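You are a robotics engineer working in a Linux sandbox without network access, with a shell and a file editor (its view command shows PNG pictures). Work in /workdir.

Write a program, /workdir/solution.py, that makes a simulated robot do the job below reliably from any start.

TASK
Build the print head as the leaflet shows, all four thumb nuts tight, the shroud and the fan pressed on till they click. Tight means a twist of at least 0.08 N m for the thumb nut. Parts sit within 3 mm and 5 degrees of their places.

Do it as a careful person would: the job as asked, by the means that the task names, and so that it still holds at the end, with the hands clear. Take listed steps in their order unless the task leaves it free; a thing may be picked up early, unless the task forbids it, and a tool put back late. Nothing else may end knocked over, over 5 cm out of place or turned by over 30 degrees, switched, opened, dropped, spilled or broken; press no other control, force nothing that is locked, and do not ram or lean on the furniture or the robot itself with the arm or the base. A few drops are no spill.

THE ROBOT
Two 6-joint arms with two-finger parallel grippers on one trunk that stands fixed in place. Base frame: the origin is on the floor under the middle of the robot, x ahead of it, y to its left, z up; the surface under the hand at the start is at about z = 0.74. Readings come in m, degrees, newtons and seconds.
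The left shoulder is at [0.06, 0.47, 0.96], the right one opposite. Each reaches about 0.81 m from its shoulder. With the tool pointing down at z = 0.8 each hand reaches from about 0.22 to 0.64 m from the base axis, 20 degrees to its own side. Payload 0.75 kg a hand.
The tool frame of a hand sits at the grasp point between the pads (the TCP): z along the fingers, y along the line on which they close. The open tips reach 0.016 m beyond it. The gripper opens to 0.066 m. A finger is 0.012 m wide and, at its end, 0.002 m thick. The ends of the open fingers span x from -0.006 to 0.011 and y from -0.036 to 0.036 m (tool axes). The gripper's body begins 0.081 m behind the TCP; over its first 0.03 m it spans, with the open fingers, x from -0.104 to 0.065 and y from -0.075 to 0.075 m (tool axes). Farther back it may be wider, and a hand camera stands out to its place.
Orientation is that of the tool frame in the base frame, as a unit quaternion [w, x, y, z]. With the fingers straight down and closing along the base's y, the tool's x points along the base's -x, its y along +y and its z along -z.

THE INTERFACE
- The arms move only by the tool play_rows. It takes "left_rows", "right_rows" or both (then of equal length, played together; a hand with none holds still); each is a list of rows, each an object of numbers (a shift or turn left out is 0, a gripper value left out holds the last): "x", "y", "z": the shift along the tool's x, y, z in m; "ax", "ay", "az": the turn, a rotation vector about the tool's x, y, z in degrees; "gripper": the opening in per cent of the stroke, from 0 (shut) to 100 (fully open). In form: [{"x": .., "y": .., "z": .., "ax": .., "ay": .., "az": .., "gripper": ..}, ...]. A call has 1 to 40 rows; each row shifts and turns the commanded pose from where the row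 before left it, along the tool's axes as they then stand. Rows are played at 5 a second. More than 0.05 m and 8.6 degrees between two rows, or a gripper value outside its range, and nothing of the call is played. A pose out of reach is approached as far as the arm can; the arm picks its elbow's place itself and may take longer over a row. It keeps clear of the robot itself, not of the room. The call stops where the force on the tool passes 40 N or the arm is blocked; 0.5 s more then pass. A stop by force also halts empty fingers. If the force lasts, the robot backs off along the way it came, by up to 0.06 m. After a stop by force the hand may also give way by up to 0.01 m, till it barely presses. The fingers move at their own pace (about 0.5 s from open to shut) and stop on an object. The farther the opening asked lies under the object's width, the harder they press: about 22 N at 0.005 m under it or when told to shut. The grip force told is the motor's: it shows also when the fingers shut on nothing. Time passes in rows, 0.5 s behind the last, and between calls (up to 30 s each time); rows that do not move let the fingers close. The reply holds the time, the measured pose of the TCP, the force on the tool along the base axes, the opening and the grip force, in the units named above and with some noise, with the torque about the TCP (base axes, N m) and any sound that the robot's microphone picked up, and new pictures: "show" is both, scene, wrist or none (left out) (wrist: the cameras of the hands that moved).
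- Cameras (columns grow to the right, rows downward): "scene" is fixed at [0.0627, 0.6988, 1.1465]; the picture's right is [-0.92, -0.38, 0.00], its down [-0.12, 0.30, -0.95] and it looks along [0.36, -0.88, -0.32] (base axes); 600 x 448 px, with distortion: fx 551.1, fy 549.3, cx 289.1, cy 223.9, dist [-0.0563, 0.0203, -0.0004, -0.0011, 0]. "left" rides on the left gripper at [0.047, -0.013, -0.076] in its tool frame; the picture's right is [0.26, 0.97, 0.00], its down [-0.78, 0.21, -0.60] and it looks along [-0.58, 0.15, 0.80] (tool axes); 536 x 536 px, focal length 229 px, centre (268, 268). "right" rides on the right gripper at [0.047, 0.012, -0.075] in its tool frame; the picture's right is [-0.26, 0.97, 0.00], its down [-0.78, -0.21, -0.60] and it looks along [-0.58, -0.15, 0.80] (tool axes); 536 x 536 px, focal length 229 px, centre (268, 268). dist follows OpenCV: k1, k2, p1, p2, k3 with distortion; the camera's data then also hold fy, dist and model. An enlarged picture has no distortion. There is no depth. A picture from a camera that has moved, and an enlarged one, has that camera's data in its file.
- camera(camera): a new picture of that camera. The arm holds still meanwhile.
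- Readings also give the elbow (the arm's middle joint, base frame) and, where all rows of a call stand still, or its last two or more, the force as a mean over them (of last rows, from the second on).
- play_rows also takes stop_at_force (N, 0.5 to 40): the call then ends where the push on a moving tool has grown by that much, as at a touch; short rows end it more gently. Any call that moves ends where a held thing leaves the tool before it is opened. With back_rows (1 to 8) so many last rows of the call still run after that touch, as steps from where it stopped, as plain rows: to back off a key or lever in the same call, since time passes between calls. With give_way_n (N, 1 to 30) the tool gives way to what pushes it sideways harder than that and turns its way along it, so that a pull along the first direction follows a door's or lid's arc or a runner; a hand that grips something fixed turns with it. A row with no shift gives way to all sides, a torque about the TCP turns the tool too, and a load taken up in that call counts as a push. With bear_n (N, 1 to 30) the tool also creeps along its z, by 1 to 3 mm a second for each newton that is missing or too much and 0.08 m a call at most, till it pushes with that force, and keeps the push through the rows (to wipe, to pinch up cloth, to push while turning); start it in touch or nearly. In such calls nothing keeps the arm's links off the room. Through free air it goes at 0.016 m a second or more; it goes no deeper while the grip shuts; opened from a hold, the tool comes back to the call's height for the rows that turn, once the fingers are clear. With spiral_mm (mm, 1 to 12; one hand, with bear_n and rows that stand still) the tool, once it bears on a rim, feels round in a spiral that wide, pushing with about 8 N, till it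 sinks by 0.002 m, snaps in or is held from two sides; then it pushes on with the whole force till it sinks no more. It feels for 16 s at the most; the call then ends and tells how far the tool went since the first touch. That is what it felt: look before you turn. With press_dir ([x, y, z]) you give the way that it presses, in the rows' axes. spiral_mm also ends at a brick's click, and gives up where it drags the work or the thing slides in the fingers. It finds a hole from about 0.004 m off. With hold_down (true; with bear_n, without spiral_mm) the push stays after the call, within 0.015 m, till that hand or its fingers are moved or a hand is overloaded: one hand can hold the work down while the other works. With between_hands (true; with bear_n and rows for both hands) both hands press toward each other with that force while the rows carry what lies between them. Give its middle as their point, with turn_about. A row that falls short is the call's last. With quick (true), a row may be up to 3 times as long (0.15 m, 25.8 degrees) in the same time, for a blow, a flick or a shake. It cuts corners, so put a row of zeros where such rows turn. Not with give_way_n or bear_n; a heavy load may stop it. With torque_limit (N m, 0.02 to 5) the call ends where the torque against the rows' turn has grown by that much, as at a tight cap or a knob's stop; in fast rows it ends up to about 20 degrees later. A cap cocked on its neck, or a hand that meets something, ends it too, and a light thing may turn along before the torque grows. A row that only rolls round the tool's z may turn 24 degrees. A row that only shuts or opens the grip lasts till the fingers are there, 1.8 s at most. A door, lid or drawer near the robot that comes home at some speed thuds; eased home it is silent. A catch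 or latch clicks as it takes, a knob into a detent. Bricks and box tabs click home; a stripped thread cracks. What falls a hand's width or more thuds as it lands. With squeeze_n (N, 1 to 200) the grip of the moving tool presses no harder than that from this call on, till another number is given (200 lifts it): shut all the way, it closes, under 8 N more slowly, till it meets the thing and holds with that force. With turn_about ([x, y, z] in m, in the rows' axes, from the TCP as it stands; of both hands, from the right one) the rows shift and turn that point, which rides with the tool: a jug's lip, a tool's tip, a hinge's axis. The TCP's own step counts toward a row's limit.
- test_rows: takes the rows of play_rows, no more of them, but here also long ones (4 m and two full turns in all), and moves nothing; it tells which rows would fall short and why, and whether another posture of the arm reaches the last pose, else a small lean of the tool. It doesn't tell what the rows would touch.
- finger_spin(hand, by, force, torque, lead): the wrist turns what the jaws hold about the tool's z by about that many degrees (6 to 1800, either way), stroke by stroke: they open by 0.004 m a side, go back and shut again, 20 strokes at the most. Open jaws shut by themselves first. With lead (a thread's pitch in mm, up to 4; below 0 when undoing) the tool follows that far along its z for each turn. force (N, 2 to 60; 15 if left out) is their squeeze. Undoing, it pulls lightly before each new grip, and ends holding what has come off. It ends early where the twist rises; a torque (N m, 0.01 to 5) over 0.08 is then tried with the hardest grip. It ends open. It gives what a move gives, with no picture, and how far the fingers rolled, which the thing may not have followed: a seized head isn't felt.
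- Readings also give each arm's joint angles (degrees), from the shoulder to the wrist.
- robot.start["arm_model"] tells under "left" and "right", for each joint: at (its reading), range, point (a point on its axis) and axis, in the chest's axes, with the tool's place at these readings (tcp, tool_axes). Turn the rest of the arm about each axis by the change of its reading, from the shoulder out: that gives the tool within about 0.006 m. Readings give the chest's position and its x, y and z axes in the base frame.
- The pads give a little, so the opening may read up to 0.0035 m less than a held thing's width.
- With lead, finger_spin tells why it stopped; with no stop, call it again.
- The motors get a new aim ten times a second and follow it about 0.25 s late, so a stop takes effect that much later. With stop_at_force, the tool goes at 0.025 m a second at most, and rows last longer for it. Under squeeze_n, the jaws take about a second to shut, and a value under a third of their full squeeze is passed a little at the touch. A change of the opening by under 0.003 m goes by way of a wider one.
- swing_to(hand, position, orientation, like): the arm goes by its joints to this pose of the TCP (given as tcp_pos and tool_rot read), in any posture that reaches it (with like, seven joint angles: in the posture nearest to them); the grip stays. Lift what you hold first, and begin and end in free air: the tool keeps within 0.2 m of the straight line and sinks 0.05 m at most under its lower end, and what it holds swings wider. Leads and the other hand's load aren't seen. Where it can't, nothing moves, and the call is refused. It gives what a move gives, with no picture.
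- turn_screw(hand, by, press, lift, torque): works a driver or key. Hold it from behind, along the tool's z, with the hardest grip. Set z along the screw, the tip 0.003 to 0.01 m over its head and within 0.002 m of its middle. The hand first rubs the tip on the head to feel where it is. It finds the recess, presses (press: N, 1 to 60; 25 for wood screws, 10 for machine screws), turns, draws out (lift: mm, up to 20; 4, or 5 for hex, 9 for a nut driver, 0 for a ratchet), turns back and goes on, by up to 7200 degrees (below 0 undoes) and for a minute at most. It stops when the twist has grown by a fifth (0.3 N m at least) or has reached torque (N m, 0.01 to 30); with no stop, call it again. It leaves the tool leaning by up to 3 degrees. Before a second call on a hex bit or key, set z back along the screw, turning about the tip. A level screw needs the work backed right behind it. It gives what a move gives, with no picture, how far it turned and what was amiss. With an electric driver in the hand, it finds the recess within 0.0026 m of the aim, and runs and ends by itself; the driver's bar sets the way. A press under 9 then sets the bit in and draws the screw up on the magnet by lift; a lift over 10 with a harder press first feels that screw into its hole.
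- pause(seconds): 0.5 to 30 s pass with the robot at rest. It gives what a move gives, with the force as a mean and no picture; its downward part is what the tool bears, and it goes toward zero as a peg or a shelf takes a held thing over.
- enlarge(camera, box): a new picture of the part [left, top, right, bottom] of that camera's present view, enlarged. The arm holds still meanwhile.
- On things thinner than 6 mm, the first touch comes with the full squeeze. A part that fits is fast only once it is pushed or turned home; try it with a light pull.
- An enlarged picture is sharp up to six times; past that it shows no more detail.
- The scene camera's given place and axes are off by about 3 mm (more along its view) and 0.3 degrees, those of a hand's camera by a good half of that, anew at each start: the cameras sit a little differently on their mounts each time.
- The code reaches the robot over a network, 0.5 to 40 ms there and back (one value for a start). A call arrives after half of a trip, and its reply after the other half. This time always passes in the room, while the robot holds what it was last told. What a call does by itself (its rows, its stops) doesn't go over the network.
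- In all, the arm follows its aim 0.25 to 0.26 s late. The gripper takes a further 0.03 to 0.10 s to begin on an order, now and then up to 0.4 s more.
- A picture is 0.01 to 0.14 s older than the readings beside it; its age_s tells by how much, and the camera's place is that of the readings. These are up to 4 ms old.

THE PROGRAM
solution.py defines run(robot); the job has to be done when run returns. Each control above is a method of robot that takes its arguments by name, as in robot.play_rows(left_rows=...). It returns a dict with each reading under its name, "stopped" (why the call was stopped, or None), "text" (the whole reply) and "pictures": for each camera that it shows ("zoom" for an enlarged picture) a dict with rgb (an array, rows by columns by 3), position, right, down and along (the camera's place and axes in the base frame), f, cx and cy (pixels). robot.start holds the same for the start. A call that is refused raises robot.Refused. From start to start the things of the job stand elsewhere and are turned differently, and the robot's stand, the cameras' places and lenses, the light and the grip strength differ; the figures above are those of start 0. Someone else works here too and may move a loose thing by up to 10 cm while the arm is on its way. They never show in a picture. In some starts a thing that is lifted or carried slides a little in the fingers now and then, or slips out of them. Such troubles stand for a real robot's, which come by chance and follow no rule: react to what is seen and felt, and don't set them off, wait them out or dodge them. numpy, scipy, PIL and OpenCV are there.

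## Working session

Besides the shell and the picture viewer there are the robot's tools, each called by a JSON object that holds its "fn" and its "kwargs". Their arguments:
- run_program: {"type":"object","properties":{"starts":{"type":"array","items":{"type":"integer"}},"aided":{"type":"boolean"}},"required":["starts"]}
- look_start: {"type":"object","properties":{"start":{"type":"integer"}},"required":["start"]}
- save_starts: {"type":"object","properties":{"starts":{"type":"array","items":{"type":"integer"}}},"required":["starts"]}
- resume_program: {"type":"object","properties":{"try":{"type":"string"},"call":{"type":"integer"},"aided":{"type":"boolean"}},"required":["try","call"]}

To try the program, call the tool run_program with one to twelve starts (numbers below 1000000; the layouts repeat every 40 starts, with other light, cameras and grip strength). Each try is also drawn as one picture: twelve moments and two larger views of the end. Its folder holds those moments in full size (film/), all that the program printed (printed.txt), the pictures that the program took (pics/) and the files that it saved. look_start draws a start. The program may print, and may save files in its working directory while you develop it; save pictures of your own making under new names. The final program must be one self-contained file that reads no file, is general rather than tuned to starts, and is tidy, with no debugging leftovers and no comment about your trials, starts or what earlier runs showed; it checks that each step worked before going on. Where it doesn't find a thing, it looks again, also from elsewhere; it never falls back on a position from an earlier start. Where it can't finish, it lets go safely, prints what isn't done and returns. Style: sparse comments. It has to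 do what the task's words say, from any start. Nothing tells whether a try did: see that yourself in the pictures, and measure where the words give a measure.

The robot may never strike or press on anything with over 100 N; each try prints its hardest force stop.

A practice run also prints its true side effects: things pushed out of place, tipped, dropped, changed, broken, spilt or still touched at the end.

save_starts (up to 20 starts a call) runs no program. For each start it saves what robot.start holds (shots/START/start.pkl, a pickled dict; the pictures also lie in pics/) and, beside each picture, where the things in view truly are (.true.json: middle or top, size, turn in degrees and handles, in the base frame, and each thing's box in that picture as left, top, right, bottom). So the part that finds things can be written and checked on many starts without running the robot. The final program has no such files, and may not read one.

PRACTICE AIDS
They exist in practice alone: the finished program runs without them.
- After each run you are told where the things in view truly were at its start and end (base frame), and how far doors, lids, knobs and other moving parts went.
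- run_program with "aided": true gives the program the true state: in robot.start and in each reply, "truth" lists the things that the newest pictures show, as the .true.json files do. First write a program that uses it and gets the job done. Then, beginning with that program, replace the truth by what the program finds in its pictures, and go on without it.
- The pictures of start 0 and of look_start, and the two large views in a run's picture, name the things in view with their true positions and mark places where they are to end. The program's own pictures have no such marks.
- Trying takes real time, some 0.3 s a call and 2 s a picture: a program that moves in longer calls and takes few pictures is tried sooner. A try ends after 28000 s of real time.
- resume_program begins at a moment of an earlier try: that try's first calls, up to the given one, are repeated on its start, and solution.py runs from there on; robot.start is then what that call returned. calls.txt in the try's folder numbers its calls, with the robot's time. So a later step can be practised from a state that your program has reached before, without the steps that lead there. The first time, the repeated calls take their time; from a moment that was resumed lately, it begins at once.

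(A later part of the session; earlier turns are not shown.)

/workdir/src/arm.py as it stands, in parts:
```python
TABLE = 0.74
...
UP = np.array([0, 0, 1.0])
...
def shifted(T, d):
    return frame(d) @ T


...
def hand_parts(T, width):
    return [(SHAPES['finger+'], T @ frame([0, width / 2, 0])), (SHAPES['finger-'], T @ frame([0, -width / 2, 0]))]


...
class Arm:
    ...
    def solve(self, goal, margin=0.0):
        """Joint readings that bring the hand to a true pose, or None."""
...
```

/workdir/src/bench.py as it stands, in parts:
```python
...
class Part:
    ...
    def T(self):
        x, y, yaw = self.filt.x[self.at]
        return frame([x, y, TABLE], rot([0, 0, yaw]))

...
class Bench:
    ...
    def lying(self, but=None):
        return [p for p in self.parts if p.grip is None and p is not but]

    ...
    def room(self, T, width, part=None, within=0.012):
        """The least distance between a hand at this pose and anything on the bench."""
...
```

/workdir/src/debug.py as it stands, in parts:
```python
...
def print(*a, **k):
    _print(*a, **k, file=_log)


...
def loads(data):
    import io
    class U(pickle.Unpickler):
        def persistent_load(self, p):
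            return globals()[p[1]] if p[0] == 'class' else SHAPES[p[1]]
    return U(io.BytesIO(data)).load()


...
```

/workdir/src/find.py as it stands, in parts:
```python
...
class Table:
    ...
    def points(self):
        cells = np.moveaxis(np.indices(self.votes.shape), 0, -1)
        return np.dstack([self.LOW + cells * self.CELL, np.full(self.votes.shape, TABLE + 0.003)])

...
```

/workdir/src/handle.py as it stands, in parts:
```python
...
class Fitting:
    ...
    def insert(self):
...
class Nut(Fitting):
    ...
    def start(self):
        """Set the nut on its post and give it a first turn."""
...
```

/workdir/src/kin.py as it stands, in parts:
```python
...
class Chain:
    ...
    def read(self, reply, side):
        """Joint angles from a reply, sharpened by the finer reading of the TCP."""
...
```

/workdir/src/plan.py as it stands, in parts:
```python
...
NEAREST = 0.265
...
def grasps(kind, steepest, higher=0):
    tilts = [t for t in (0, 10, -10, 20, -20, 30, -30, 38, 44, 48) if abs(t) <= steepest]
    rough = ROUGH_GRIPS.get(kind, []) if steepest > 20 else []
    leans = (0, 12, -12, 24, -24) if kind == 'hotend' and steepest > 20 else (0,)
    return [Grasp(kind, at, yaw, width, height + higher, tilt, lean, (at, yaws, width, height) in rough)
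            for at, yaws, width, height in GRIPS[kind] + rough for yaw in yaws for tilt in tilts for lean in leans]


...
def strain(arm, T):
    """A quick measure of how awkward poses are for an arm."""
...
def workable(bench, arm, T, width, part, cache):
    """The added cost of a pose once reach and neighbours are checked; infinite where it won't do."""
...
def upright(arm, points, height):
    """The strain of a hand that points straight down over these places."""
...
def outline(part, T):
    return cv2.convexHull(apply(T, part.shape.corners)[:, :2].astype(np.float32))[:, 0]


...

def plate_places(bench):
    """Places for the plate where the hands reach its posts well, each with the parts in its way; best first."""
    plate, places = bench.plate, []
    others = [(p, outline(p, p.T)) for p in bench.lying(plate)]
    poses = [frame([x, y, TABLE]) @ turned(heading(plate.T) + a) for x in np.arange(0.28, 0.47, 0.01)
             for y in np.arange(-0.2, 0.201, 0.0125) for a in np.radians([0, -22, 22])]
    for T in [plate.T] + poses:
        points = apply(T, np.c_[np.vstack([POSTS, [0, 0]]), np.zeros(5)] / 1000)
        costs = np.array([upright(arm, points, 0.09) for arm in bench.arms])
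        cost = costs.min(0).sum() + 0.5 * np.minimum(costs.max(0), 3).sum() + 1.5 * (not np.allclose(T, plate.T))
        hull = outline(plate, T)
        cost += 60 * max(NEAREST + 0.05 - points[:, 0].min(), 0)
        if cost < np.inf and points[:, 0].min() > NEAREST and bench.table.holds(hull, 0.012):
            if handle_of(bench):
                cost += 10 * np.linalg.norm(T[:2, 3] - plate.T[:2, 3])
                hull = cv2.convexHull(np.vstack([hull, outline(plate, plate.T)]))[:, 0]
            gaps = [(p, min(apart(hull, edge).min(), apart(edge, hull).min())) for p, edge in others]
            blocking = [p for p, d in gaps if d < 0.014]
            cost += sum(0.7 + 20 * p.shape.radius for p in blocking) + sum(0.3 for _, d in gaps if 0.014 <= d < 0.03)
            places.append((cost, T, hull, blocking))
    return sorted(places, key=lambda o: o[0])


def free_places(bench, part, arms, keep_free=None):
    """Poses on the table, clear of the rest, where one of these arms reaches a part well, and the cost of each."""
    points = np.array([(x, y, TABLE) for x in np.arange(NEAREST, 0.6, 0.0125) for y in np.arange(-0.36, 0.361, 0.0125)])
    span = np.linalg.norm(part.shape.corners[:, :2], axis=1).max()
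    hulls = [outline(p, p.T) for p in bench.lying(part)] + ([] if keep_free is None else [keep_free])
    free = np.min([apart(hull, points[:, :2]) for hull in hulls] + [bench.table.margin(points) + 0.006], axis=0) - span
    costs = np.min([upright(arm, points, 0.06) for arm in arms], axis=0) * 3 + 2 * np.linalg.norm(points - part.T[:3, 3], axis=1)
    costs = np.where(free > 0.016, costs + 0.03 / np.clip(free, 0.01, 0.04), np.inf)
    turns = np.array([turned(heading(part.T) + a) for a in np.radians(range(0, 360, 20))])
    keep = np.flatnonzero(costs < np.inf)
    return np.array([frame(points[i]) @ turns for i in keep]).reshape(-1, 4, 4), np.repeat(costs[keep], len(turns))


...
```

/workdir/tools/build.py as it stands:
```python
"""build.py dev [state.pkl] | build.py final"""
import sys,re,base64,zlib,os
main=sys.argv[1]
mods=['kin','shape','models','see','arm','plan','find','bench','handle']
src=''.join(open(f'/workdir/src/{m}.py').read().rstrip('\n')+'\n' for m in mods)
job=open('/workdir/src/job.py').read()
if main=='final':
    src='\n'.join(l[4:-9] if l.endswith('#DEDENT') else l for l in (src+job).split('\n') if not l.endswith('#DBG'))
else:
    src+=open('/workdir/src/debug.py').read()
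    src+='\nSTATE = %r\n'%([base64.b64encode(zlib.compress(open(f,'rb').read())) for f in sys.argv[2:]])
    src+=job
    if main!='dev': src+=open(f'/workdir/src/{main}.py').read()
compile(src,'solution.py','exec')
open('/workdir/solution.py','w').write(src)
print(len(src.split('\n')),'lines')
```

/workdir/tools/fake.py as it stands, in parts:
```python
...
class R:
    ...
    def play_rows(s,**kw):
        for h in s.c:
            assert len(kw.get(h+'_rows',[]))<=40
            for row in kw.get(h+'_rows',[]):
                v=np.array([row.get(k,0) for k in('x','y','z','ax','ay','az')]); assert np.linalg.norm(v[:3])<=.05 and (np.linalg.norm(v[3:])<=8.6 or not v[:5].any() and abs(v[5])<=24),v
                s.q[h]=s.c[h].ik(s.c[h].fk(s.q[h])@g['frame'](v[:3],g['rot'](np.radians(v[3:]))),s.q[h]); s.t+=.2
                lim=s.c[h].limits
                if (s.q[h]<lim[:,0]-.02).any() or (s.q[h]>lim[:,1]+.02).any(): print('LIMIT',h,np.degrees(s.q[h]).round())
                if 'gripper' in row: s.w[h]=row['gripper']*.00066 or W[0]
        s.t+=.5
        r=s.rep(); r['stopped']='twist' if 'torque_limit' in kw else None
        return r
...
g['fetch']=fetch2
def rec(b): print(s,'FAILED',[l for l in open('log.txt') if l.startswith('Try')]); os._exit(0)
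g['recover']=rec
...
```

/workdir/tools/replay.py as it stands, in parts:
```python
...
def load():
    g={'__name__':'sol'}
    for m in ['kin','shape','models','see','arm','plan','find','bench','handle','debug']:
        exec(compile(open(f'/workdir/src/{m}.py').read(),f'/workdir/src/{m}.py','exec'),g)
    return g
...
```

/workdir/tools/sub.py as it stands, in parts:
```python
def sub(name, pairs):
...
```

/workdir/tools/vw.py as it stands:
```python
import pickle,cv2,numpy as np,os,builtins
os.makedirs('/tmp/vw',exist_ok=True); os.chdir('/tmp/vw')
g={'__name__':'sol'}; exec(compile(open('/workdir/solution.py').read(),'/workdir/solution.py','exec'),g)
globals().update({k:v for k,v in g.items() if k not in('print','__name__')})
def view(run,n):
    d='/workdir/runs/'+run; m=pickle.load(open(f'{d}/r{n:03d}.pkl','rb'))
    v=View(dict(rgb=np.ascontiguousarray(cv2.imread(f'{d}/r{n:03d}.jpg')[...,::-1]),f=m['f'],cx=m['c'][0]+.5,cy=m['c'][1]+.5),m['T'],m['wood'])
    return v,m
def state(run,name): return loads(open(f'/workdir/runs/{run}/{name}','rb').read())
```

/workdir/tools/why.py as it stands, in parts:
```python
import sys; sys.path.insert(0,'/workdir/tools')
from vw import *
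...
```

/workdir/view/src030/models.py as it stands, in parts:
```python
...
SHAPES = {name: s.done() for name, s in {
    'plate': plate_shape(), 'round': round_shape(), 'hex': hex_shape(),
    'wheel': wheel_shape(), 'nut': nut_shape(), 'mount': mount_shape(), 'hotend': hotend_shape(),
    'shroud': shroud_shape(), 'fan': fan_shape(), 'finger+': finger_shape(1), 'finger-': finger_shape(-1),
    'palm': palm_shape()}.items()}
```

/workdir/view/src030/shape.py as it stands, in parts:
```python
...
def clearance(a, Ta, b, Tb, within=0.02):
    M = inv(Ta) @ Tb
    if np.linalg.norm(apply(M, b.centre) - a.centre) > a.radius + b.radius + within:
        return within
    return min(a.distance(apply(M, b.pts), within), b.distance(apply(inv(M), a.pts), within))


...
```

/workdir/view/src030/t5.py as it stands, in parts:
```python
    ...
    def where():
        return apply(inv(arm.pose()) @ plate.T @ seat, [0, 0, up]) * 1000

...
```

```bash
cd /workdir; cat > /tmp/p1.py <<'E'
import sys; sys.path.insert(0,'/workdir/tools')
from sub import sub
sub('plan',[
("""    costs = np.where(free > 0.016, costs + 0.03 / np.clip(free, 0.01, 0.04), np.inf)
""","""    cramped = np.min([np.linalg.norm((points - arm.shoulder)[:, :2], axis=1) for arm in bench.arms], axis=0) < 0.3
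    costs = np.where((free > 0.016) & ~cramped, costs + 0.03 / np.clip(free, 0.01, 0.04), np.inf)
"""),
("""    others = [(p, outline(p, p.T)) for p in bench.lying(plate)]
""","""    others = [(p, outline(p, p.T)) for p in bench.lying(plate)]
    # The mount is too large to be handed over easily, so the arm next to it should reach the plate.
    carriers = [bench.arms.index(nearest_arm(bench, p)) for p in bench.lying() if p.kind == 'mount']
"""),
("""        cost += 60 * max(NEAREST + 0.05 - points[:, 0].min(), 0)
""","""        cost += 60 * max(NEAREST + 0.05 - points[:, 0].min(), 0) + np.minimum(costs[carriers, 4], 4).sum()
"""),
("""def plate_places(bench):
""","""def nearest_arm(bench, part):
    return min(bench.arms, key=lambda arm: np.linalg.norm(part.T[:3, 3] - arm.shoulder))


def awkward(seat, arms):
    at = seat[None, :3, 3]
    return at[0, 0] < NEAREST - 0.005 or min(upright(arm, at, at[0, 2] - TABLE + 0.06)[0] for arm in arms) > 2.5


def plate_places(bench):
"""),
])
E
grep -n "awkward\|site_plate\|make_reachable" src/*.py | grep -v '^src/t'; cat tools/sub.py; python3 tools/build.py dev; for s in $(seq 0 19); do python3 tools/fake.py $s & [ $((s%2)) = 1 ] && wait; done 2>&1 | tee /tmp/before.txt
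```

```text
src/base.py:38:def site_plate(bench):
src/base.py:101:    site_plate(bench)
src/job.py:82:def awkward(bench, seat):
src/job.py:87:def site_plate(bench, seat=np.eye(4)):
src/job.py:91:        for _, T, hull, blocking in [place for place in plate_places(bench) if not awkward(bench, place[1] @ seat)][:20]:
src/job.py:103:def make_reachable(bench, seat):
src/job.py:104:    if awkward(bench, bench.plate.T @ seat):
src/job.py:105:        site_plate(bench, seat)
src/job.py:111:        make_reachable(bench, nut.seat)
src/job.py:120:    make_reachable(bench, seat)
src/job.py:173:            persist(bench, site_plate)  #DEDENT
src/plan.py:68:    """A quick measure of how awkward poses are for an arm."""
def sub(name, pairs):
    path=name if name.startswith('/') else f'/workdir/src/{name}.py'
    s=open(path).read()
    for a,b in pairs:
        if isinstance(a,tuple):
            assert s.count(a[0])==1,(path,a[0],s.count(a[0]))
            i=s.index(a[0]); j=s.index(a[1],i) if a[1] else len(s); s=s[:i]+b+s[j:]
        else:
            assert s.count(a)==1,(path,a,s.count(a))
            s=s.replace(a,b)
    open(path,'w').write(s)
2166 lines
invented fan
0 21 [('round', 10), ('round', 10), ('mount', 48), ('nut', 10), ('nut', 30), ('hotend', -20)] 1 0 ['END clock 776 calls 569 real 15']
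1 23 [('round', 10), ('hex', 10), ('wheel', 10), ('wheel', 30), ('nut', 10), ('nut', 20), ('hotend', 48), ('shroud', 20)] 2 0 ['END clock 814 calls 603 real 20']
2 21 [('plate', 30), ('round', 10), ('hex', 20), ('wheel', 10), ('wheel', 20)] 2 0 ['END clock 769 calls 569 real 17']
3 21 [('nut', 10), ('shroud', 10)] 0 0 ['END clock 807 calls 579 real 19']
5 22 [('round', 20), ('hex', 20), ('wheel', 20), ('wheel', 10), ('wheel', 38), ('nut', 10), ('nut', 30), ('hotend', 48), ('shroud', 10), ('fan', 10)] 1 0 ['END clock 811 calls 587 real 17']
invented fan
4 25 [('plate', 44), ('round', 10), ('wheel', 10), ('nut', 10), ('nut', 10), ('nut', -30)] 1 0 ['END clock 851 calls 636 real 18']
7 20 [('round', 10), ('round', 20), ('nut', 30), ('nut', 30)] 2 0 ['END clock 764 calls 559 real 17']
invented fan
6 20 [('round', 10), ('hex', 10), ('hex', -30), ('wheel', 10), ('nut', 10)] 2 0 ['END clock 772 calls 561 real 18']
9 18 [('plate', 10), ('round', 20), ('round', 10), ('wheel', 20), ('wheel', -20), ('wheel', 30), ('hotend', 20)] 1 0 ['END clock 736 calls 531 real 13']
invented fan
8 20 [('plate', 10), ('hex', 20), ('hex', 44), ('wheel', 10), ('nut', 10), ('shroud', 10)] 1 0 ['END clock 791 calls 565 real 16']
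invented fan
10 17 [('round', 10), ('hex', 10), ('wheel', 10), ('wheel', 20), ('shroud', -10)] 1 0 ['END clock 724 calls 517 real 14']
invented fan
11 23 [('plate', 30), ('round', 30), ('wheel', 10), ('nut', 38), ('shroud', 10)] 1 0 ['END clock 823 calls 604 real 15']
12 17 [('hex', 10), ('wheel', 20), ('shroud', 10)] 1 0 ['END clock 720 calls 516 real 12']
invented fan
13 18 [('plate', 10), ('round', 20), ('hex', 10), ('wheel', 10), ('nut', 20)] 1 0 ['END clock 707 calls 527 real 12']
invented fan
14 19 [('round', 10), ('hex', -10), ('wheel', 10), ('nut', 44), ('shroud', 20)] 1 0 ['END clock 733 calls 541 real 13']
invented fan
15 17 [('round', 10), ('hex', -10), ('hex', 20), ('wheel', 10), ('wheel', 20)] 1 0 ['END clock 719 calls 513 real 13']
invented fan
17 20 [('round', 10), ('hex', 20), ('hex', 38), ('wheel', -20)] 1 0 ['END clock 739 calls 551 real 13']
LIMIT left [  30.   13.  131.  176.   -5. -167.]
19 26 [('round', 20), ('hex', 38), ('wheel', 10), ('wheel', 20), ('wheel', 10), ('wheel', 20), ('nut', 48), ('fan', 10)] 1 0 ['END clock 857 calls 650 real 16']
18 24 [('hex', 38), ('wheel', 10), ('wheel', 20), ('wheel', 20), ('wheel', 30), ('nut', 10), ('nut', 30), ('shroud', 10), ('fan', 10)] 1 0 ['END clock 817 calls 620 real 17']
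```

```bash
cd /workdir; sed -i "s/if l.startswith('Try')\]); os._exit(0)/if l.startswith('Try')],flush=True); os._exit(0)/" tools/fake.py; python3 tools/fake.py 16; python3 tools/why.py 16; grep -n '==\|Try' /tmp/fk16/log.txt; sed -i "s/print('LIMIT',h,np.degrees(s.q\[h\]).round())/print('LIMIT',h,np.degrees(s.q[h]).round(),[f.name for f in __import__('traceback').extract_stack()][2:-3])/" tools/fake.py; python3 tools/fake.py 19; python3 - <<'E'
import pickle
st=pickle.load(open('/workdir/shots/0/start.pkl','rb')); print(st['arm_model']['left']['range'])
E
```

```text
16 FAILED ['Trying again: there is no fan within reach.\n']
#### 16 fan plate [ 0.341 -0.009] -158.0 seat [ 0.341 -0.009  0.799] False
fan [0.628 0.05 ] yaw 10 [(213, 'plate')]
   left r 0.707 ([4, 3, 3, 3, 3], [-30, 38, 44, 48]) seat ([48, 44, 44, 44, 44], [-10, 0, 10])
   right r 0.770 ([0, 0, 0, 0, 0], []) seat ([48, 48, 48, 48, 48], [-10, 0, 10])
   free 779
1:== site [0.35 0.  ] ['wheel']
2:== pick wheel [390.91  27.93] left tilt 0 0 width 0.024 clock 0
10:== site [0.35 0.  ] []
11:== pick plate [524.34 105.51] left tilt 0 0 width 0.005 clock 16
19:== pick round [418.47 101.16] left tilt 0 0 width 0.012 clock 28
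30:== pick round [578.97 301.43] left tilt 10 0 width 0.012 clock 51
48:== pick hex [289.06 406.59] left tilt -10 0 width 0.012 clock 73
59:== pick hex [450.51  27.73] left tilt 10 0 width 0.012 clock 101
70:== pick wheel [315.03 227.49] left tilt 0 0 width 0.024 clock 127
81:== pick wheel [ 367.63 -111.65] right tilt 0 0 width 0.024 clock 151
92:== pick wheel [320.03 157.47] left tilt 0 0 width 0.024 clock 179
103:== pick wheel [ 661.63 -224.68] right tilt 20 0 width 0.024 clock 207
114:== pick mount [426.11 318.7 ] left tilt 0 0 width 0.0298 clock 241
125:== pick nut [400.73 137.73] left tilt 0 0 width 0.019399999999999997 clock 269
148:== pick nut [424.95 -20.62] right tilt 0 0 width 0.019399999999999997 clock 361
171:== pick nut [560.86 -13.05] right tilt 30 0 width 0.019399999999999997 clock 458
179:== pick nut [315.  127.5] left tilt 0 0 width 0.019399999999999997 clock 474
202:== pick nut [ 646.36 -145.11] right tilt 30 0 width 0.019399999999999997 clock 570
210:== pick nut [315. 115.] left tilt 0 0 width 0.019399999999999997 clock 589
233:== pick hotend [530.59 -65.03] right tilt -20 0 width 0.022 clock 685
244:== pick shroud [ 513.69 -286.1 ] right tilt 0 0 width 0.046 clock 722
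255:Trying again: there is no fan within reach.
LIMIT left [  30.   13.  131.  176.   -5. -167.] ['persist', 'build', 'fetch2', 'fetch', 'pick', 'pick2', 'take_hold', 'travel', 'swing', 'follow', 'send']
19 26 [('round', 20), ('hex', 38), ('wheel', 10), ('wheel', 20), ('wheel', 10), ('wheel', 20), ('nut', 48), ('fan', 10)] 1 0 ['END clock 857 calls 650 real 16']
[[-175.0, 175.0], [-104.0, 70.0], [0.0, 0.0], [2.0, 178.0], [-175.0, 175.0], [-105.0, 126.0], [-175.0, 175.0]]
```

```bash
cd /workdir; cat > /tmp/w3.py <<'E'
import sys; sys.path.insert(0,'/workdir/tools')
from vw import *
np.set_printoptions(precision=3,suppress=True,linewidth=160)
b,kind,seat=loads(open(f'/tmp/fk16/fail.pkl','rb').read())
p=[p for p in b.lying() if p.kind==kind][0]
arm=b.arms[0]
print([ (a.side,upright(a,(b.plate.T@seat)[None,:3,3],.09)) for a in b.arms])
for target in b.arms:
  seats,costs=free_places(b,p,[target])
  for gr in grasps(kind,50):
    if strain(arm,p.T@gr.onto)<np.inf:
        w=workable(b,arm,p.T@gr.onto,gr.opening,p,{})
        c=strain(arm,seats@gr.T)+costs
        own=min(clearance(sh,F,p.shape,np.eye(4)) for sh,F in hand_parts(gr.onto,gr.opening)+[(SHAPES['palm'],gr.onto)])
        print(target.side,gr.tilt,gr.width,strain(arm,p.T@gr.onto),w,own,np.isfinite(c).sum())
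        for i in np.argsort(c)[:12]:
            T=seats[i]@gr.T; q=arm.solve(T)
            print('    ',seats[i][:2,3],c[i].round(2),workable(b,arm,T,gr.width+.008,p,{}),None if q is None else np.degrees(q).round(),b.room(shifted(T,UP*.003),gr.width+.008,p))
E
python3 /tmp/w3.py
```

```text
[('left', array([0.863])), ('right', array([0.651]))]
left -30 0.054 15.701764611662504 inf 0.005959925679482248 7440
     [0.315 0.315] 2.17 0.0 [ 32.  36. 106.  -1.  68.  -2.] 0.012
     [0.315 0.315] 2.17 0.0 [ 27.  36. 107.   7.  67.   8.] 0.012
     [0.315 0.315] 2.17 0.0 [ 37.  35. 108.  -9.  66. -11.] 0.012
     [0.328 0.315] 2.17 0.0 [ 31.  37. 104.  -2.  69.  -2.] 0.012
     [0.328 0.303] 2.17 0.0 [ 33.  38. 102.  -1.  70.  -1.] 0.012
     [0.328 0.315] 2.18 0.0 [ 26.  37. 104.   6.  68.   8.] 0.012
     [0.328 0.328] 2.18 0.0 [ 30.  36. 105.  -3.  68.  -3.] 0.012
     [0.328 0.303] 2.18 0.0 [ 28.  38. 103.   7.  69.   9.] 0.012
     [0.328 0.328] 2.18 0.0 [ 25.  36. 106.   5.  68.   7.] 0.012
     [0.328 0.303] 2.18 0.0 [ 38.  37. 104.  -9.  68. -11.] 0.012
     [0.328 0.29 ] 2.18 0.0 [ 34.  39. 100.  -0.  71.  -0.] 0.012
     [0.328 0.315] 2.18 0.0 [ 36.  36. 106. -10.  67. -12.] 0.012
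left 38 0.054 1.5931620720809634 0.0 0.005981743526207825 7101
     [0.39  0.253] 2.07 0.0 [ 33.  25. 138.  -3. -21.   1.] 0.012
     [0.378 0.228] 2.07 0.0 [ 39.  26. 137.   7. -21.  -4.] 0.012
     [0.365 0.215] 2.08 0.0 [ 42.  26. 137.  13. -21.  -6.] 0.012
     [0.39 0.24] 2.08 0.0 [ 35.  26. 137.   1. -20.  -1.] 0.012
     [0.403 0.265] 2.08 0.0 [ 29.  26. 137.  -9. -21.   4.] 0.012
     [0.353 0.203] 2.08 0.0 [ 46.  26. 137.  20. -22.  -9.] 0.012
     [0.403 0.253] 2.09 0.0 [ 31.  26. 136.  -6. -20.   3.] 0.012
     [0.365 0.228] 2.09 0.0 [ 31.  26. 138. -38. -23.  17.] 0.012
     [0.378 0.215] 2.09 0.0 [ 41.  26. 135.  11. -20.  -6.] 0.012
     [0.39  0.228] 2.09 0.0 [ 37.  26. 135.   5. -19.  -3.] 0.012
     [0.365 0.203] 2.09 0.0 [ 44.  26. 136.  18. -20.  -9.] 0.012
     [0.353 0.203] 2.09 0.0 [ 37.  26. 137. -30. -22.  14.] 0.012
left 44 0.054 0.9810455592052745 0.0 0.00601672676211085 6773
     [0.39  0.228] 2.08 0.0 [ 37.  28. 138.   4. -30.  -1.] 0.012
     [0.403 0.24 ] 2.09 0.0 [ 34.  29. 137.  -1. -30.   0.] 0.012
     [0.39  0.215] 2.1 0.0 [ 39.  29. 136.   7. -29.  -3.] 0.012
     [0.415 0.265] 2.1 0.0 [ 28.  28. 138. -10. -30.   3.] 0.012
     [0.378 0.228] 2.1 0.0 [ 28.  28. 138. -35. -32.  11.] 0.012
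     [0.378 0.203] 2.1 0.0 [ 43.  29. 137.  12. -30.  -4.] 0.012
     [0.403 0.228] 2.1 0.0 [ 36.  29. 136.   2. -29.  -1.] 0.012
     [0.365 0.203] 2.1 0.0 [ 34.  29. 138. -28. -31.   9.] 0.012
     [0.415 0.253] 2.1 0.0 [ 30.  29. 137.  -7. -29.   2.] 0.012
     [0.353 0.19 ] 2.1 0.0 [ 38.  28. 138. -22. -31.   7.] 0.012
     [0.378 0.215] 2.1 0.0 [ 30.  29. 137. -33. -31.  11.] 0.012
     [0.365 0.19 ] 2.11 0.0 [ 47.  29. 137.  17. -30.  -6.] 0.012
left 48 0.054 0.8001209158379271 0.0 0.006045702141943148 6568
     [0.39  0.215] 2.09 0.0 [ 40.  31. 138.   6. -37.  -2.] 0.012
     [0.403 0.228] 2.1 0.0 [ 36.  31. 138.   2. -36.  -0.] 0.012
     [0.415 0.253] 2.1 0.0 [ 30.  31. 138.  -6. -37.   1.] 0.012
     [0.415 0.24 ] 2.11 0.0 [ 32.  31. 137.  -3. -36.   1.] 0.012
     [0.39 0.24] 2.11 0.0 [ 23.  31. 138. -38. -39.   9.] 0.012
     [0.39  0.203] 2.11 0.0 [ 42.  31. 136.   9. -36.  -3.] 0.012
     [0.403 0.215] 2.11 0.0 [ 38.  31. 136.   4. -35.  -1.] 0.012
     [0.403 0.253] 2.11 0.0 [ 43.  31. 138.  35. -38.  -9.] 0.012
     [0.365 0.19 ] 2.11 0.0 [ 36.  31. 138. -24. -37.   6.] 0.012
     [0.39 0.24] 2.11 0.0 [ 47.  31. 138.  39. -39. -10.] 0.012
     [0.39  0.228] 2.11 0.0 [ 26.  31. 137. -35. -38.   9.] 0.012
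     [0.378 0.203] 2.11 0.0 [ 32.  31. 137. -28. -37.   8.] 0.012
right -30 0.054 15.701764611662504 inf 0.005959925679482248 287
     [ 0.365 -0.122] 4.13 inf [ 60.  60.  56.  12.  36. 158.] -0.020121178750271466
     [ 0.365 -0.122] 4.15 inf [  64.   60.   56.   -9.   35. -164.] -0.006814774782397379
     [ 0.365 -0.11 ] 4.17 inf [  67.   60.   55.  -24.   41. -132.] -0.003296613243616976
     [ 0.378 -0.11 ] 4.18 inf [ 59.  59.  58.  14.  35. 155.] -0.019171439544039173
     [ 0.365 -0.11 ] 4.18 inf [ 60.  57.  61.  13.  33. 156.] -0.015320344330661432
     [ 0.353 -0.11 ] 4.2 inf [  69.   59.   57.  -25.   41. -130.] -0.005547770153912807
     [ 0.353 -0.122] 4.21 inf [ 62.  58.  58.  12.  34. 159.] -0.019881858171048247
     [ 0.378 -0.11 ] 4.21 inf [  66.   61.   53.  -23.   42. -134.] 0.0016536675960381747
     [ 0.353 -0.122] 4.22 inf [  66.   58.   59.  -10.   34. -162.] -0.0063240779999593905
     [ 0.353 -0.11 ] 4.22 inf [ 57.  60.  56.  26.  43. 127.] -0.016597815260016052
     [ 0.365 -0.11 ] 4.23 inf [  64.   57.   61.   -9.   32. -165.] -0.008571381052423555
     [ 0.378 -0.11 ] 4.23 inf [  63.   58.   59.   -7.   33. -167.] -0.01663162383793751
right 38 0.054 1.5931620720809634 0.0 0.005981743526207825 382
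     [ 0.365 -0.122] 2.86 inf [ 65.  57.  64. -17.  22.  24.] -0.009266772792440394
     [ 0.365 -0.122] 2.88 inf [ 60.  57.  63.  23.  24. -32.] -0.019948124590043734
     [ 0.378 -0.122] 2.95 inf [ 64.  58.  62. -14.  23.  20.] -0.0155416533941738
     [ 0.378 -0.11 ] 2.96 inf [ 63.  56.  67. -15.  21.  20.] -0.019562371043703806
     [ 0.353 -0.122] 2.98 inf [ 66.  56.  66. -19.  21.  27.] -0.0018146228948151544
     [ 0.378 -0.122] 2.99 inf [ 59.  59.  61.  23.  25. -33.] -0.016328673345080535
     [ 0.39 -0.11] 2.99 inf [ 62.  57.  64. -12.  22.  17.] -0.019678552348765144
     [ 0.378 -0.11 ] 2.99 inf [ 58.  57.  65.  26.  24. -37.] -0.017060781038110817
     [ 0.353 -0.122] 2.99 inf [ 61.  56.  66.  22.  22. -31.] -0.019858403511255875
     [ 0.365 -0.11 ] 3.0 inf [ 64.  55.  69. -18.  20.  24.] -0.01440760702094539
     [ 0.365 -0.135] 3.0 inf [ 65.  59.  59. -16.  25.  23.] -0.005706939345195859
     [ 0.365 -0.11 ] 3.02 inf [ 59.  55.  68.  26.  22. -36.] -0.016671929251964937
right 44 0.054 0.9810455592052745 0.0 0.00601672676211085 466
     [ 0.365 -0.122] 2.74 inf [ 65.  56.  70. -35.  13.  42.] -0.011609888658913617
     [ 0.365 -0.122] 2.75 inf [ 60.  56.  70.  43.  15. -53.] -0.019759623924780124
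     [ 0.378 -0.122] 2.8 inf [ 64.  57.  68. -29.  13.  35.] -0.018588714994308007
     [ 0.365 -0.135] 2.83 inf [ 66.  58.  66. -31.  15.  38.] -0.012814224799652316
     [ 0.378 -0.122] 2.83 inf [ 58.  57.  67.  41.  17. -52.] -0.019053657384592207
     [ 0.365 -0.135] 2.85 inf [ 60.  58.  65.  36.  17. -46.] -0.018421788980902527
     [ 0.378 -0.11 ] 2.85 inf [ 63.  55.  73. -33.  11.  39.] -0.01981577179965882
     [ 0.378 -0.135] 2.86 inf [ 64.  59.  64. -26.  16.  32.] -0.012389660115775955
     [ 0.39 -0.11] 2.87 inf [ 62.  56.  70. -27.  11.  32.] -0.019655673154139706
     [ 0.353 -0.122] 2.88 inf [ 66.  55.  72. -40.  13.  48.] -0.006575351524929898
     [ 0.378 -0.11 ] 2.88 inf [ 58.  55.  71.  48.  16. -59.] -0.019855052407546273
     [ 0.353 -0.122] 2.89 inf [ 61.  55.  72.  44.  14. -53.] -0.019559030131741414
right 48 0.054 0.8001209158379271 0.0 0.006045702141943148 509
     [ 0.365 -0.122] 2.68 inf [ 65.  55.  74. -66.   9.  73.] -0.014658559263693874
     [ 0.365 -0.122] 2.7 inf [ 59.  56.  73.  68.  12. -78.] -0.01713043290653249
     [ 0.378 -0.122] 2.75 inf [ 64.  56.  72. -57.   8.  63.] -0.017564317687564286
     [ 0.365 -0.135] 2.76 inf [ 66.  57.  69. -55.  10.  62.] -0.017781078809175947
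     [ 0.378 -0.122] 2.77 inf [ 58.  57.  70.  64.  14. -75.] -0.01981578329294649
     [ 0.365 -0.135] 2.77 inf [ 60.  57.  69.  59.  13. -68.] -0.01999074516433271
     [ 0.378 -0.135] 2.78 inf [ 65.  58.  67. -47.  10.  53.] -0.01775295681065553
     [ 0.378 -0.135] 2.81 inf [ 59.  59.  66.  55.  14. -65.] -0.019813283443919985
     [ 0.378 -0.11 ] 2.81 inf [ 63.  54.  76. -71.   7.  77.] -0.015447670921559405
     [ 0.39 -0.11] 2.82 inf [ 62.  55.  74. -60.   7.  65.] -0.01710406378670365
     [ 0.39  -0.122] 2.82 inf [ 63.  57.  70. -48.   8.  53.] -0.019471875023066937
     [ 0.353 -0.122] 2.83 inf [ 67.  54.  76. -73.   9.  81.] -0.009400016667183934
```

```bash
cd /workdir; cat src/debug.py; ls runs/036_start19 | head -20; head -5 runs/036_start19/calls.txt
```

```text
import pickle, time, base64, zlib
np.set_printoptions(precision=2, suppress=True, linewidth=200)
NAMES = {'carriage plate': 'plate', 'round spacer': 'round', 'hex spacer': 'hex', 'carriage wheel': 'wheel', 'thumb nut': 'nut',
         'hot end mount': 'mount', 'hot end': 'hotend', 'fan shroud': 'shroud', 'hot end fan': 'fan'}
MM = np.r_[[1000] * 3, [57.3] * 3]


_log = open('log.txt', 'w', buffering=1)
_print = print


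def print(*a, **k):
    _print(*a, **k, file=_log)


class Spy:
    def __init__(self, robot):
        self.robot, self.start, self.Refused, self.calls, self.last = robot, robot.start, robot.Refused, 0, robot.start
        self.truth, self.said = robot.start.get('truth', []), set()

    def __getattr__(self, name):
        def call(**kw):
            r = getattr(self.robot, name)(**kw)
            self.calls += 1
            self.last = r
            dbg.clock = r.get('clock', dbg.clock)
            if r.get('truth'):
                self.truth = r['truth']
            if r.get('heard'):
                print('  HEARD', self.calls, r['heard'])
            return r
        return call


class Debug:
    def __init__(self):
        self.n, self.fits, self.clock, self.notes, self.robot, self.t0 = 0, [], 0, [], None, time.time()

    def fit(self, view, part, body, good, T):
        idx, _ = view.edges(body.shape, body.T, body.blockers, 600)
        if len(idx):
            self.fits.append((view.project(apply(body.T, body.shape.pts[idx]))[0], good))
        if body.count >= 16:
            self.notes.append('%s%s %.2f/%d s%.0f %s' % ('' if good else '!', part.kind, body.score, body.count, getattr(body, 'surprise', 0),
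                                                      (gap(body.T, T)[:3] * 1000).round(1).tolist()))

    def cand(self, kind, body):
        self.cands.append((body.score, '%s %.2f/%d c%.2f s%.0f' % (kind, body.score, body.count, body.colour, getattr(body, 'surprise', 0)), kind))
        best = {}
        for c in sorted(self.cands):
            best[c[2]] = c[1]
        self.notes = list(best.values())

    def spot(self, at, kinds):
        self.cands = []
        print('   spot pic ', (at[:2] * 1000).round(), kinds)

    def grip(self, view, part, body, arm):
        idx, _ = view.edges(body.shape, body.T, body.blockers, 600)
        self.fits.append((view.project(apply(body.T, body.shape.pts[idx]))[0], 2))
        print('    grip %.2f/%d s%.0f' % (body.score, body.count, getattr(body, 'surprise', 0)), body.T[:3, 3] * 1000, 'moved', gap(body.T, part.grip) * MM, 'w', arm.width)

    def view(self, view, arm):
        self.n += 1
        cv2.imwrite('r%03d.jpg' % self.n, view.rgb[..., ::-1], [cv2.IMWRITE_JPEG_QUALITY, 95, cv2.IMWRITE_JPEG_SAMPLING_FACTOR, cv2.IMWRITE_JPEG_SAMPLING_FACTOR_444])
        pickle.dump(dict(f=view.f, c=view.c, T=view.T, eye=arm.eye, width=arm.width, side=arm.side, wood=view.wood, fits=self.fits,
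                         held=arm.held and (arm.held.kind, arm.held.grip), truth=self.robot.truth, q=arm.q), open('r%03d.pkl' % self.n, 'wb'))
        print('   pic %d (call %d, %.0f s)' % (self.n, self.robot.calls, self.clock), '; '.join(self.notes[:5]), '+%d/%d' % (sum(n[0] != '!' for n in self.notes[5:]), len(self.notes[5:])))
        self.fits, self.notes = [], []

    def move(self, arm, before, path, aims, still, push):
        pass

    def true(self, kind, near):
        ts = [t for t in self.robot.truth if NAMES.get(t['name']) == kind]
        if ts:
            t = min(ts, key=lambda t: np.linalg.norm(np.array(t['centre'][:2]) - near[:2]))
            print('    TRUE', kind, t['centre'], 'yaw', t.get('yaw'), 'tilt', t.get('tilt'), t.get('foot_top_z'), 'mine', (near * 1000).round(1))

    def nut(self, work, before):
        at = work.place[:3, 3]
        print('    nut turns %.2f plate turned %.1f' % (work.turns, np.degrees(gap(work.bench.plate.T, before)[5])),
              [(t['name'][:3], t['centre'], t['yaw'], t['tilt']) for t in self.robot.truth
               if t['name'] == 'carriage plate' or t['name'] == 'thumb nut' and np.linalg.norm(np.array(t['centre'][:2]) - at[:2]) < 0.025])

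    def restore(self, robot):
        benches = [loads(zlib.decompress(base64.b64decode(s))) for s in STATE]
        bench = min(benches, key=lambda b: sum(np.abs(a.q - a.chain.read(robot.start, a.side)).sum() for a in b.arms))
        bench.__dict__.setdefault('doubts', [])
        for p in bench.parts:
            p.__dict__.setdefault('missed', [])
            p.__dict__.setdefault('score', 0.7)
        self.n = 1000
        for arm in bench.arms:
            arm.robot, arm.aim = robot, None
            arm.__dict__.setdefault('snaps', 0), arm.__dict__.setdefault('pops', 0)
            arm.take(robot.start)
        return bench

    def save(self, bench, tag):
        robots = [a.robot for a in bench.arms]
        for a in bench.arms:
            a.robot = None
        try:
            open('state_%04d_%s.pkl' % (self.robot.calls, tag), 'wb').write(dumps(bench))
        finally:
            for a, r in zip(bench.arms, robots):
                a.robot = r


def dumps(obj):
    import io
    class P(pickle.Pickler):
        def persistent_id(self, o):
            if isinstance(o, type) and globals().get(o.__name__) is o and o.__module__ == Debug.__module__:
                return ('class', o.__name__)
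            for k, s in SHAPES.items():
                if o is s:
                    return ('shape', k)
            if isinstance(o, dict) and 'pictures' in o and 'arm_model' not in o and o['pictures']:
                o['pictures'] = {}
    f = io.BytesIO()
    P(f).dump(obj)
    return f.getvalue()


def loads(data):
    import io
    class U(pickle.Unpickler):
        def persistent_load(self, p):
            return globals()[p[1]] if p[0] == 'class' else SHAPES[p[1]]
    return U(io.BytesIO(data)).load()


dbg = Debug()
calls.txt
film
film.png
log.txt
pics
printed.txt
r001.jpg
r001.pkl
r002.jpg
r002.pkl
r003.jpg
r003.pkl
r004.jpg
r004.pkl
r005.jpg
r005.pkl
r006.jpg
r006.pkl
r007.jpg
r007.pkl
1 0.0 s enlarge
2 2.8 s play_rows
3 4.5 s play_rows
4 4.5 s enlarge
5 4.6 s camera
```

```bash
cd /workdir; python3 - <<'E'
import glob,pickle,numpy as np
out=[]
for f in sorted(glob.glob('runs/03[0-6]_*/r*.pkl')+glob.glob('runs/02[5-9]_*/r*.pkl')):
    m=pickle.load(open(f,'rb'))
    if 'q' in m:
        q=np.degrees(m['q'])
        if abs(q[3])>35 or q[4]<15: out.append((f[5:-4],m['side'][0],q.round().astype(int).tolist()))
print(len(out))
for o in out[:140]: print(o)
E
```

```text
75
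('030_start1/r233', 'r', [35, 15, 138, -17, 6, 21])
('030_start1/r234', 'r', [35, 15, 138, -17, 6, 21])
('030_start1/r235', 'r', [34, 12, 136, -7, 12, 12])
('030_start1/r255', 'r', [41, 25, 140, -8, -34, 4])
('030_start1/r256', 'r', [41, 25, 140, -8, -34, 4])
('030_start1/r257', 'r', [41, 20, 140, -7, -28, 5])
('030_start2/r207', 'r', [64, 23, 122, -7, 13, 11])
('030_start2/r210', 'r', [64, 23, 122, -7, 13, 12])
('030_start2/r213', 'r', [64, 24, 122, -7, 14, 12])
('030_start2/r216', 'r', [64, 23, 122, -8, 13, 13])
('030_start2/r219', 'r', [64, 23, 122, -8, 13, 13])
('030_start2/r222', 'r', [64, 23, 122, -8, 13, 12])
('030_start2/r225', 'r', [64, 23, 122, -7, 13, 11])
('030_start2/r228', 'r', [64, 24, 122, -7, 13, 12])
('030_start2/r231', 'r', [64, 23, 122, -6, 13, 11])
('030_start2/r234', 'r', [64, 24, 122, -6, 13, 10])
('030_start5/r193', 'l', [71, 44, 87, -1, 5, -6])
('030_start5/r194', 'l', [71, 44, 87, -1, 5, -6])
('030_start5/r195', 'l', [71, 39, 87, -3, 10, -4])
('030_start5/r267', 'l', [40, 19, 136, -27, -5, 15])
('030_start5/r268', 'l', [40, 19, 136, -27, -5, 15])
('030_start5/r269', 'l', [39, 16, 135, -66, -2, 54])
('030_start5/r270', 'l', [39, 16, 135, -67, -1, 56])
('032_start16/r1045', 'r', [51, 60, 50, -35, 61, 84])
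('032_start16/r1070', 'l', [35, 25, 137, 3, -26, 0])
('032_start16/r1071', 'l', [35, 25, 137, 3, -26, 0])
('032_start16/r1072', 'l', [35, 20, 138, 5, -22, -2])
('036_start19/r131', 'l', [28, 22, 139, -10, -22, 2])
('036_start19/r132', 'l', [28, 22, 139, -10, -22, 2])
('036_start19/r133', 'l', [28, 17, 139, -9, -17, 0])
('036_start19/r163', 'l', [47, 22, 126, 27, 13, -53])
('036_start19/r164', 'l', [47, 22, 126, 27, 13, -53])
('036_start19/r266', 'l', [24, 25, 137, -14, -29, 3])
('036_start19/r267', 'l', [24, 25, 137, -14, -29, 3])
('036_start19/r268', 'l', [25, 21, 137, -15, -23, 5])
('036_start40/r310', 'r', [41, 18, 137, -29, -5, 22])
('036_start40/r311', 'r', [41, 18, 137, -29, -5, 22])
('036_start40/r312', 'r', [41, 15, 137, -44, -2, 37])
('036_start42/r165', 'r', [26, 18, 135, 85, 15, -115])
('036_start42/r166', 'r', [26, 18, 135, 85, 15, -115])
('036_start42/r167', 'r', [27, 13, 134, 4, 7, -34])
('036_start42/r205', 'r', [42, 28, 116, 4, 13, -5])
('036_start42/r206', 'r', [42, 28, 116, 4, 13, -5])
('036_start44/r092', 'r', [21, 31, 107, 38, 14, -42])
('036_start44/r259', 'l', [55, 24, 133, 24, -14, -13])
('036_start44/r260', 'l', [55, 24, 133, 24, -14, -13])
('036_start44/r261', 'l', [56, 20, 132, 28, -10, -16])
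('036_start45/r158', 'l', [31, 25, 138, -58, -31, 17])
('036_start45/r159', 'l', [31, 25, 138, -58, -31, 17])
('036_start45/r160', 'l', [31, 21, 138, -65, -30, 24])
('036_start45/r242', 'l', [37, 19, 137, -40, -6, 26])
('036_start45/r243', 'l', [37, 19, 137, -40, -6, 26])
('036_start45/r244', 'l', [36, 14, 137, -78, -4, 64])
('036_start45/r266', 'l', [75, 52, 75, -71, 18, 78])
('036_start45/r267', 'l', [75, 52, 75, -71, 18, 78])
('036_start45/r268', 'l', [75, 49, 74, -66, 19, 73])
('036_start46/r325', 'r', [32, 63, 48, 42, 30, -53])
('036_start46/r326', 'r', [32, 67, 46, 45, 29, -56])
('036_start46/r327', 'r', [41, 27, 139, 6, -37, -1])
('036_start46/r328', 'r', [41, 27, 139, 6, -37, -1])
('036_start46/r329', 'r', [42, 21, 139, 8, -31, -2])
('036_start47/r208', 'r', [43, 18, 138, -6, -7, 8])
('036_start47/r209', 'r', [43, 18, 138, -6, -7, 8])
('036_start47/r210', 'r', [42, 14, 138, -23, -1, 23])
('036_start47/r228', 'l', [32, 19, 136, -49, -6, 37])
('036_start47/r229', 'l', [32, 19, 136, -49, -6, 37])
('036_start47/r230', 'l', [33, 16, 135, -85, -3, 74])
('036_start51/r126', 'r', [36, 21, 128, 83, 10, -89])
('036_start51/r127', 'r', [36, 21, 128, 83, 10, -89])
('036_start51/r128', 'r', [38, 17, 128, 49, 11, -53])
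('036_start51/r289', 'r', [27, 22, 138, -1, -18, 10])
('036_start51/r290', 'r', [27, 22, 138, -1, -18, 10])
('036_start51/r291', 'r', [27, 17, 138, -3, -15, 12])
('036_start8/r127', 'r', [70, 55, 70, -32, 14, 39])
('036_start8/r128', 'r', [70, 55, 70, -32, 14, 39])
```

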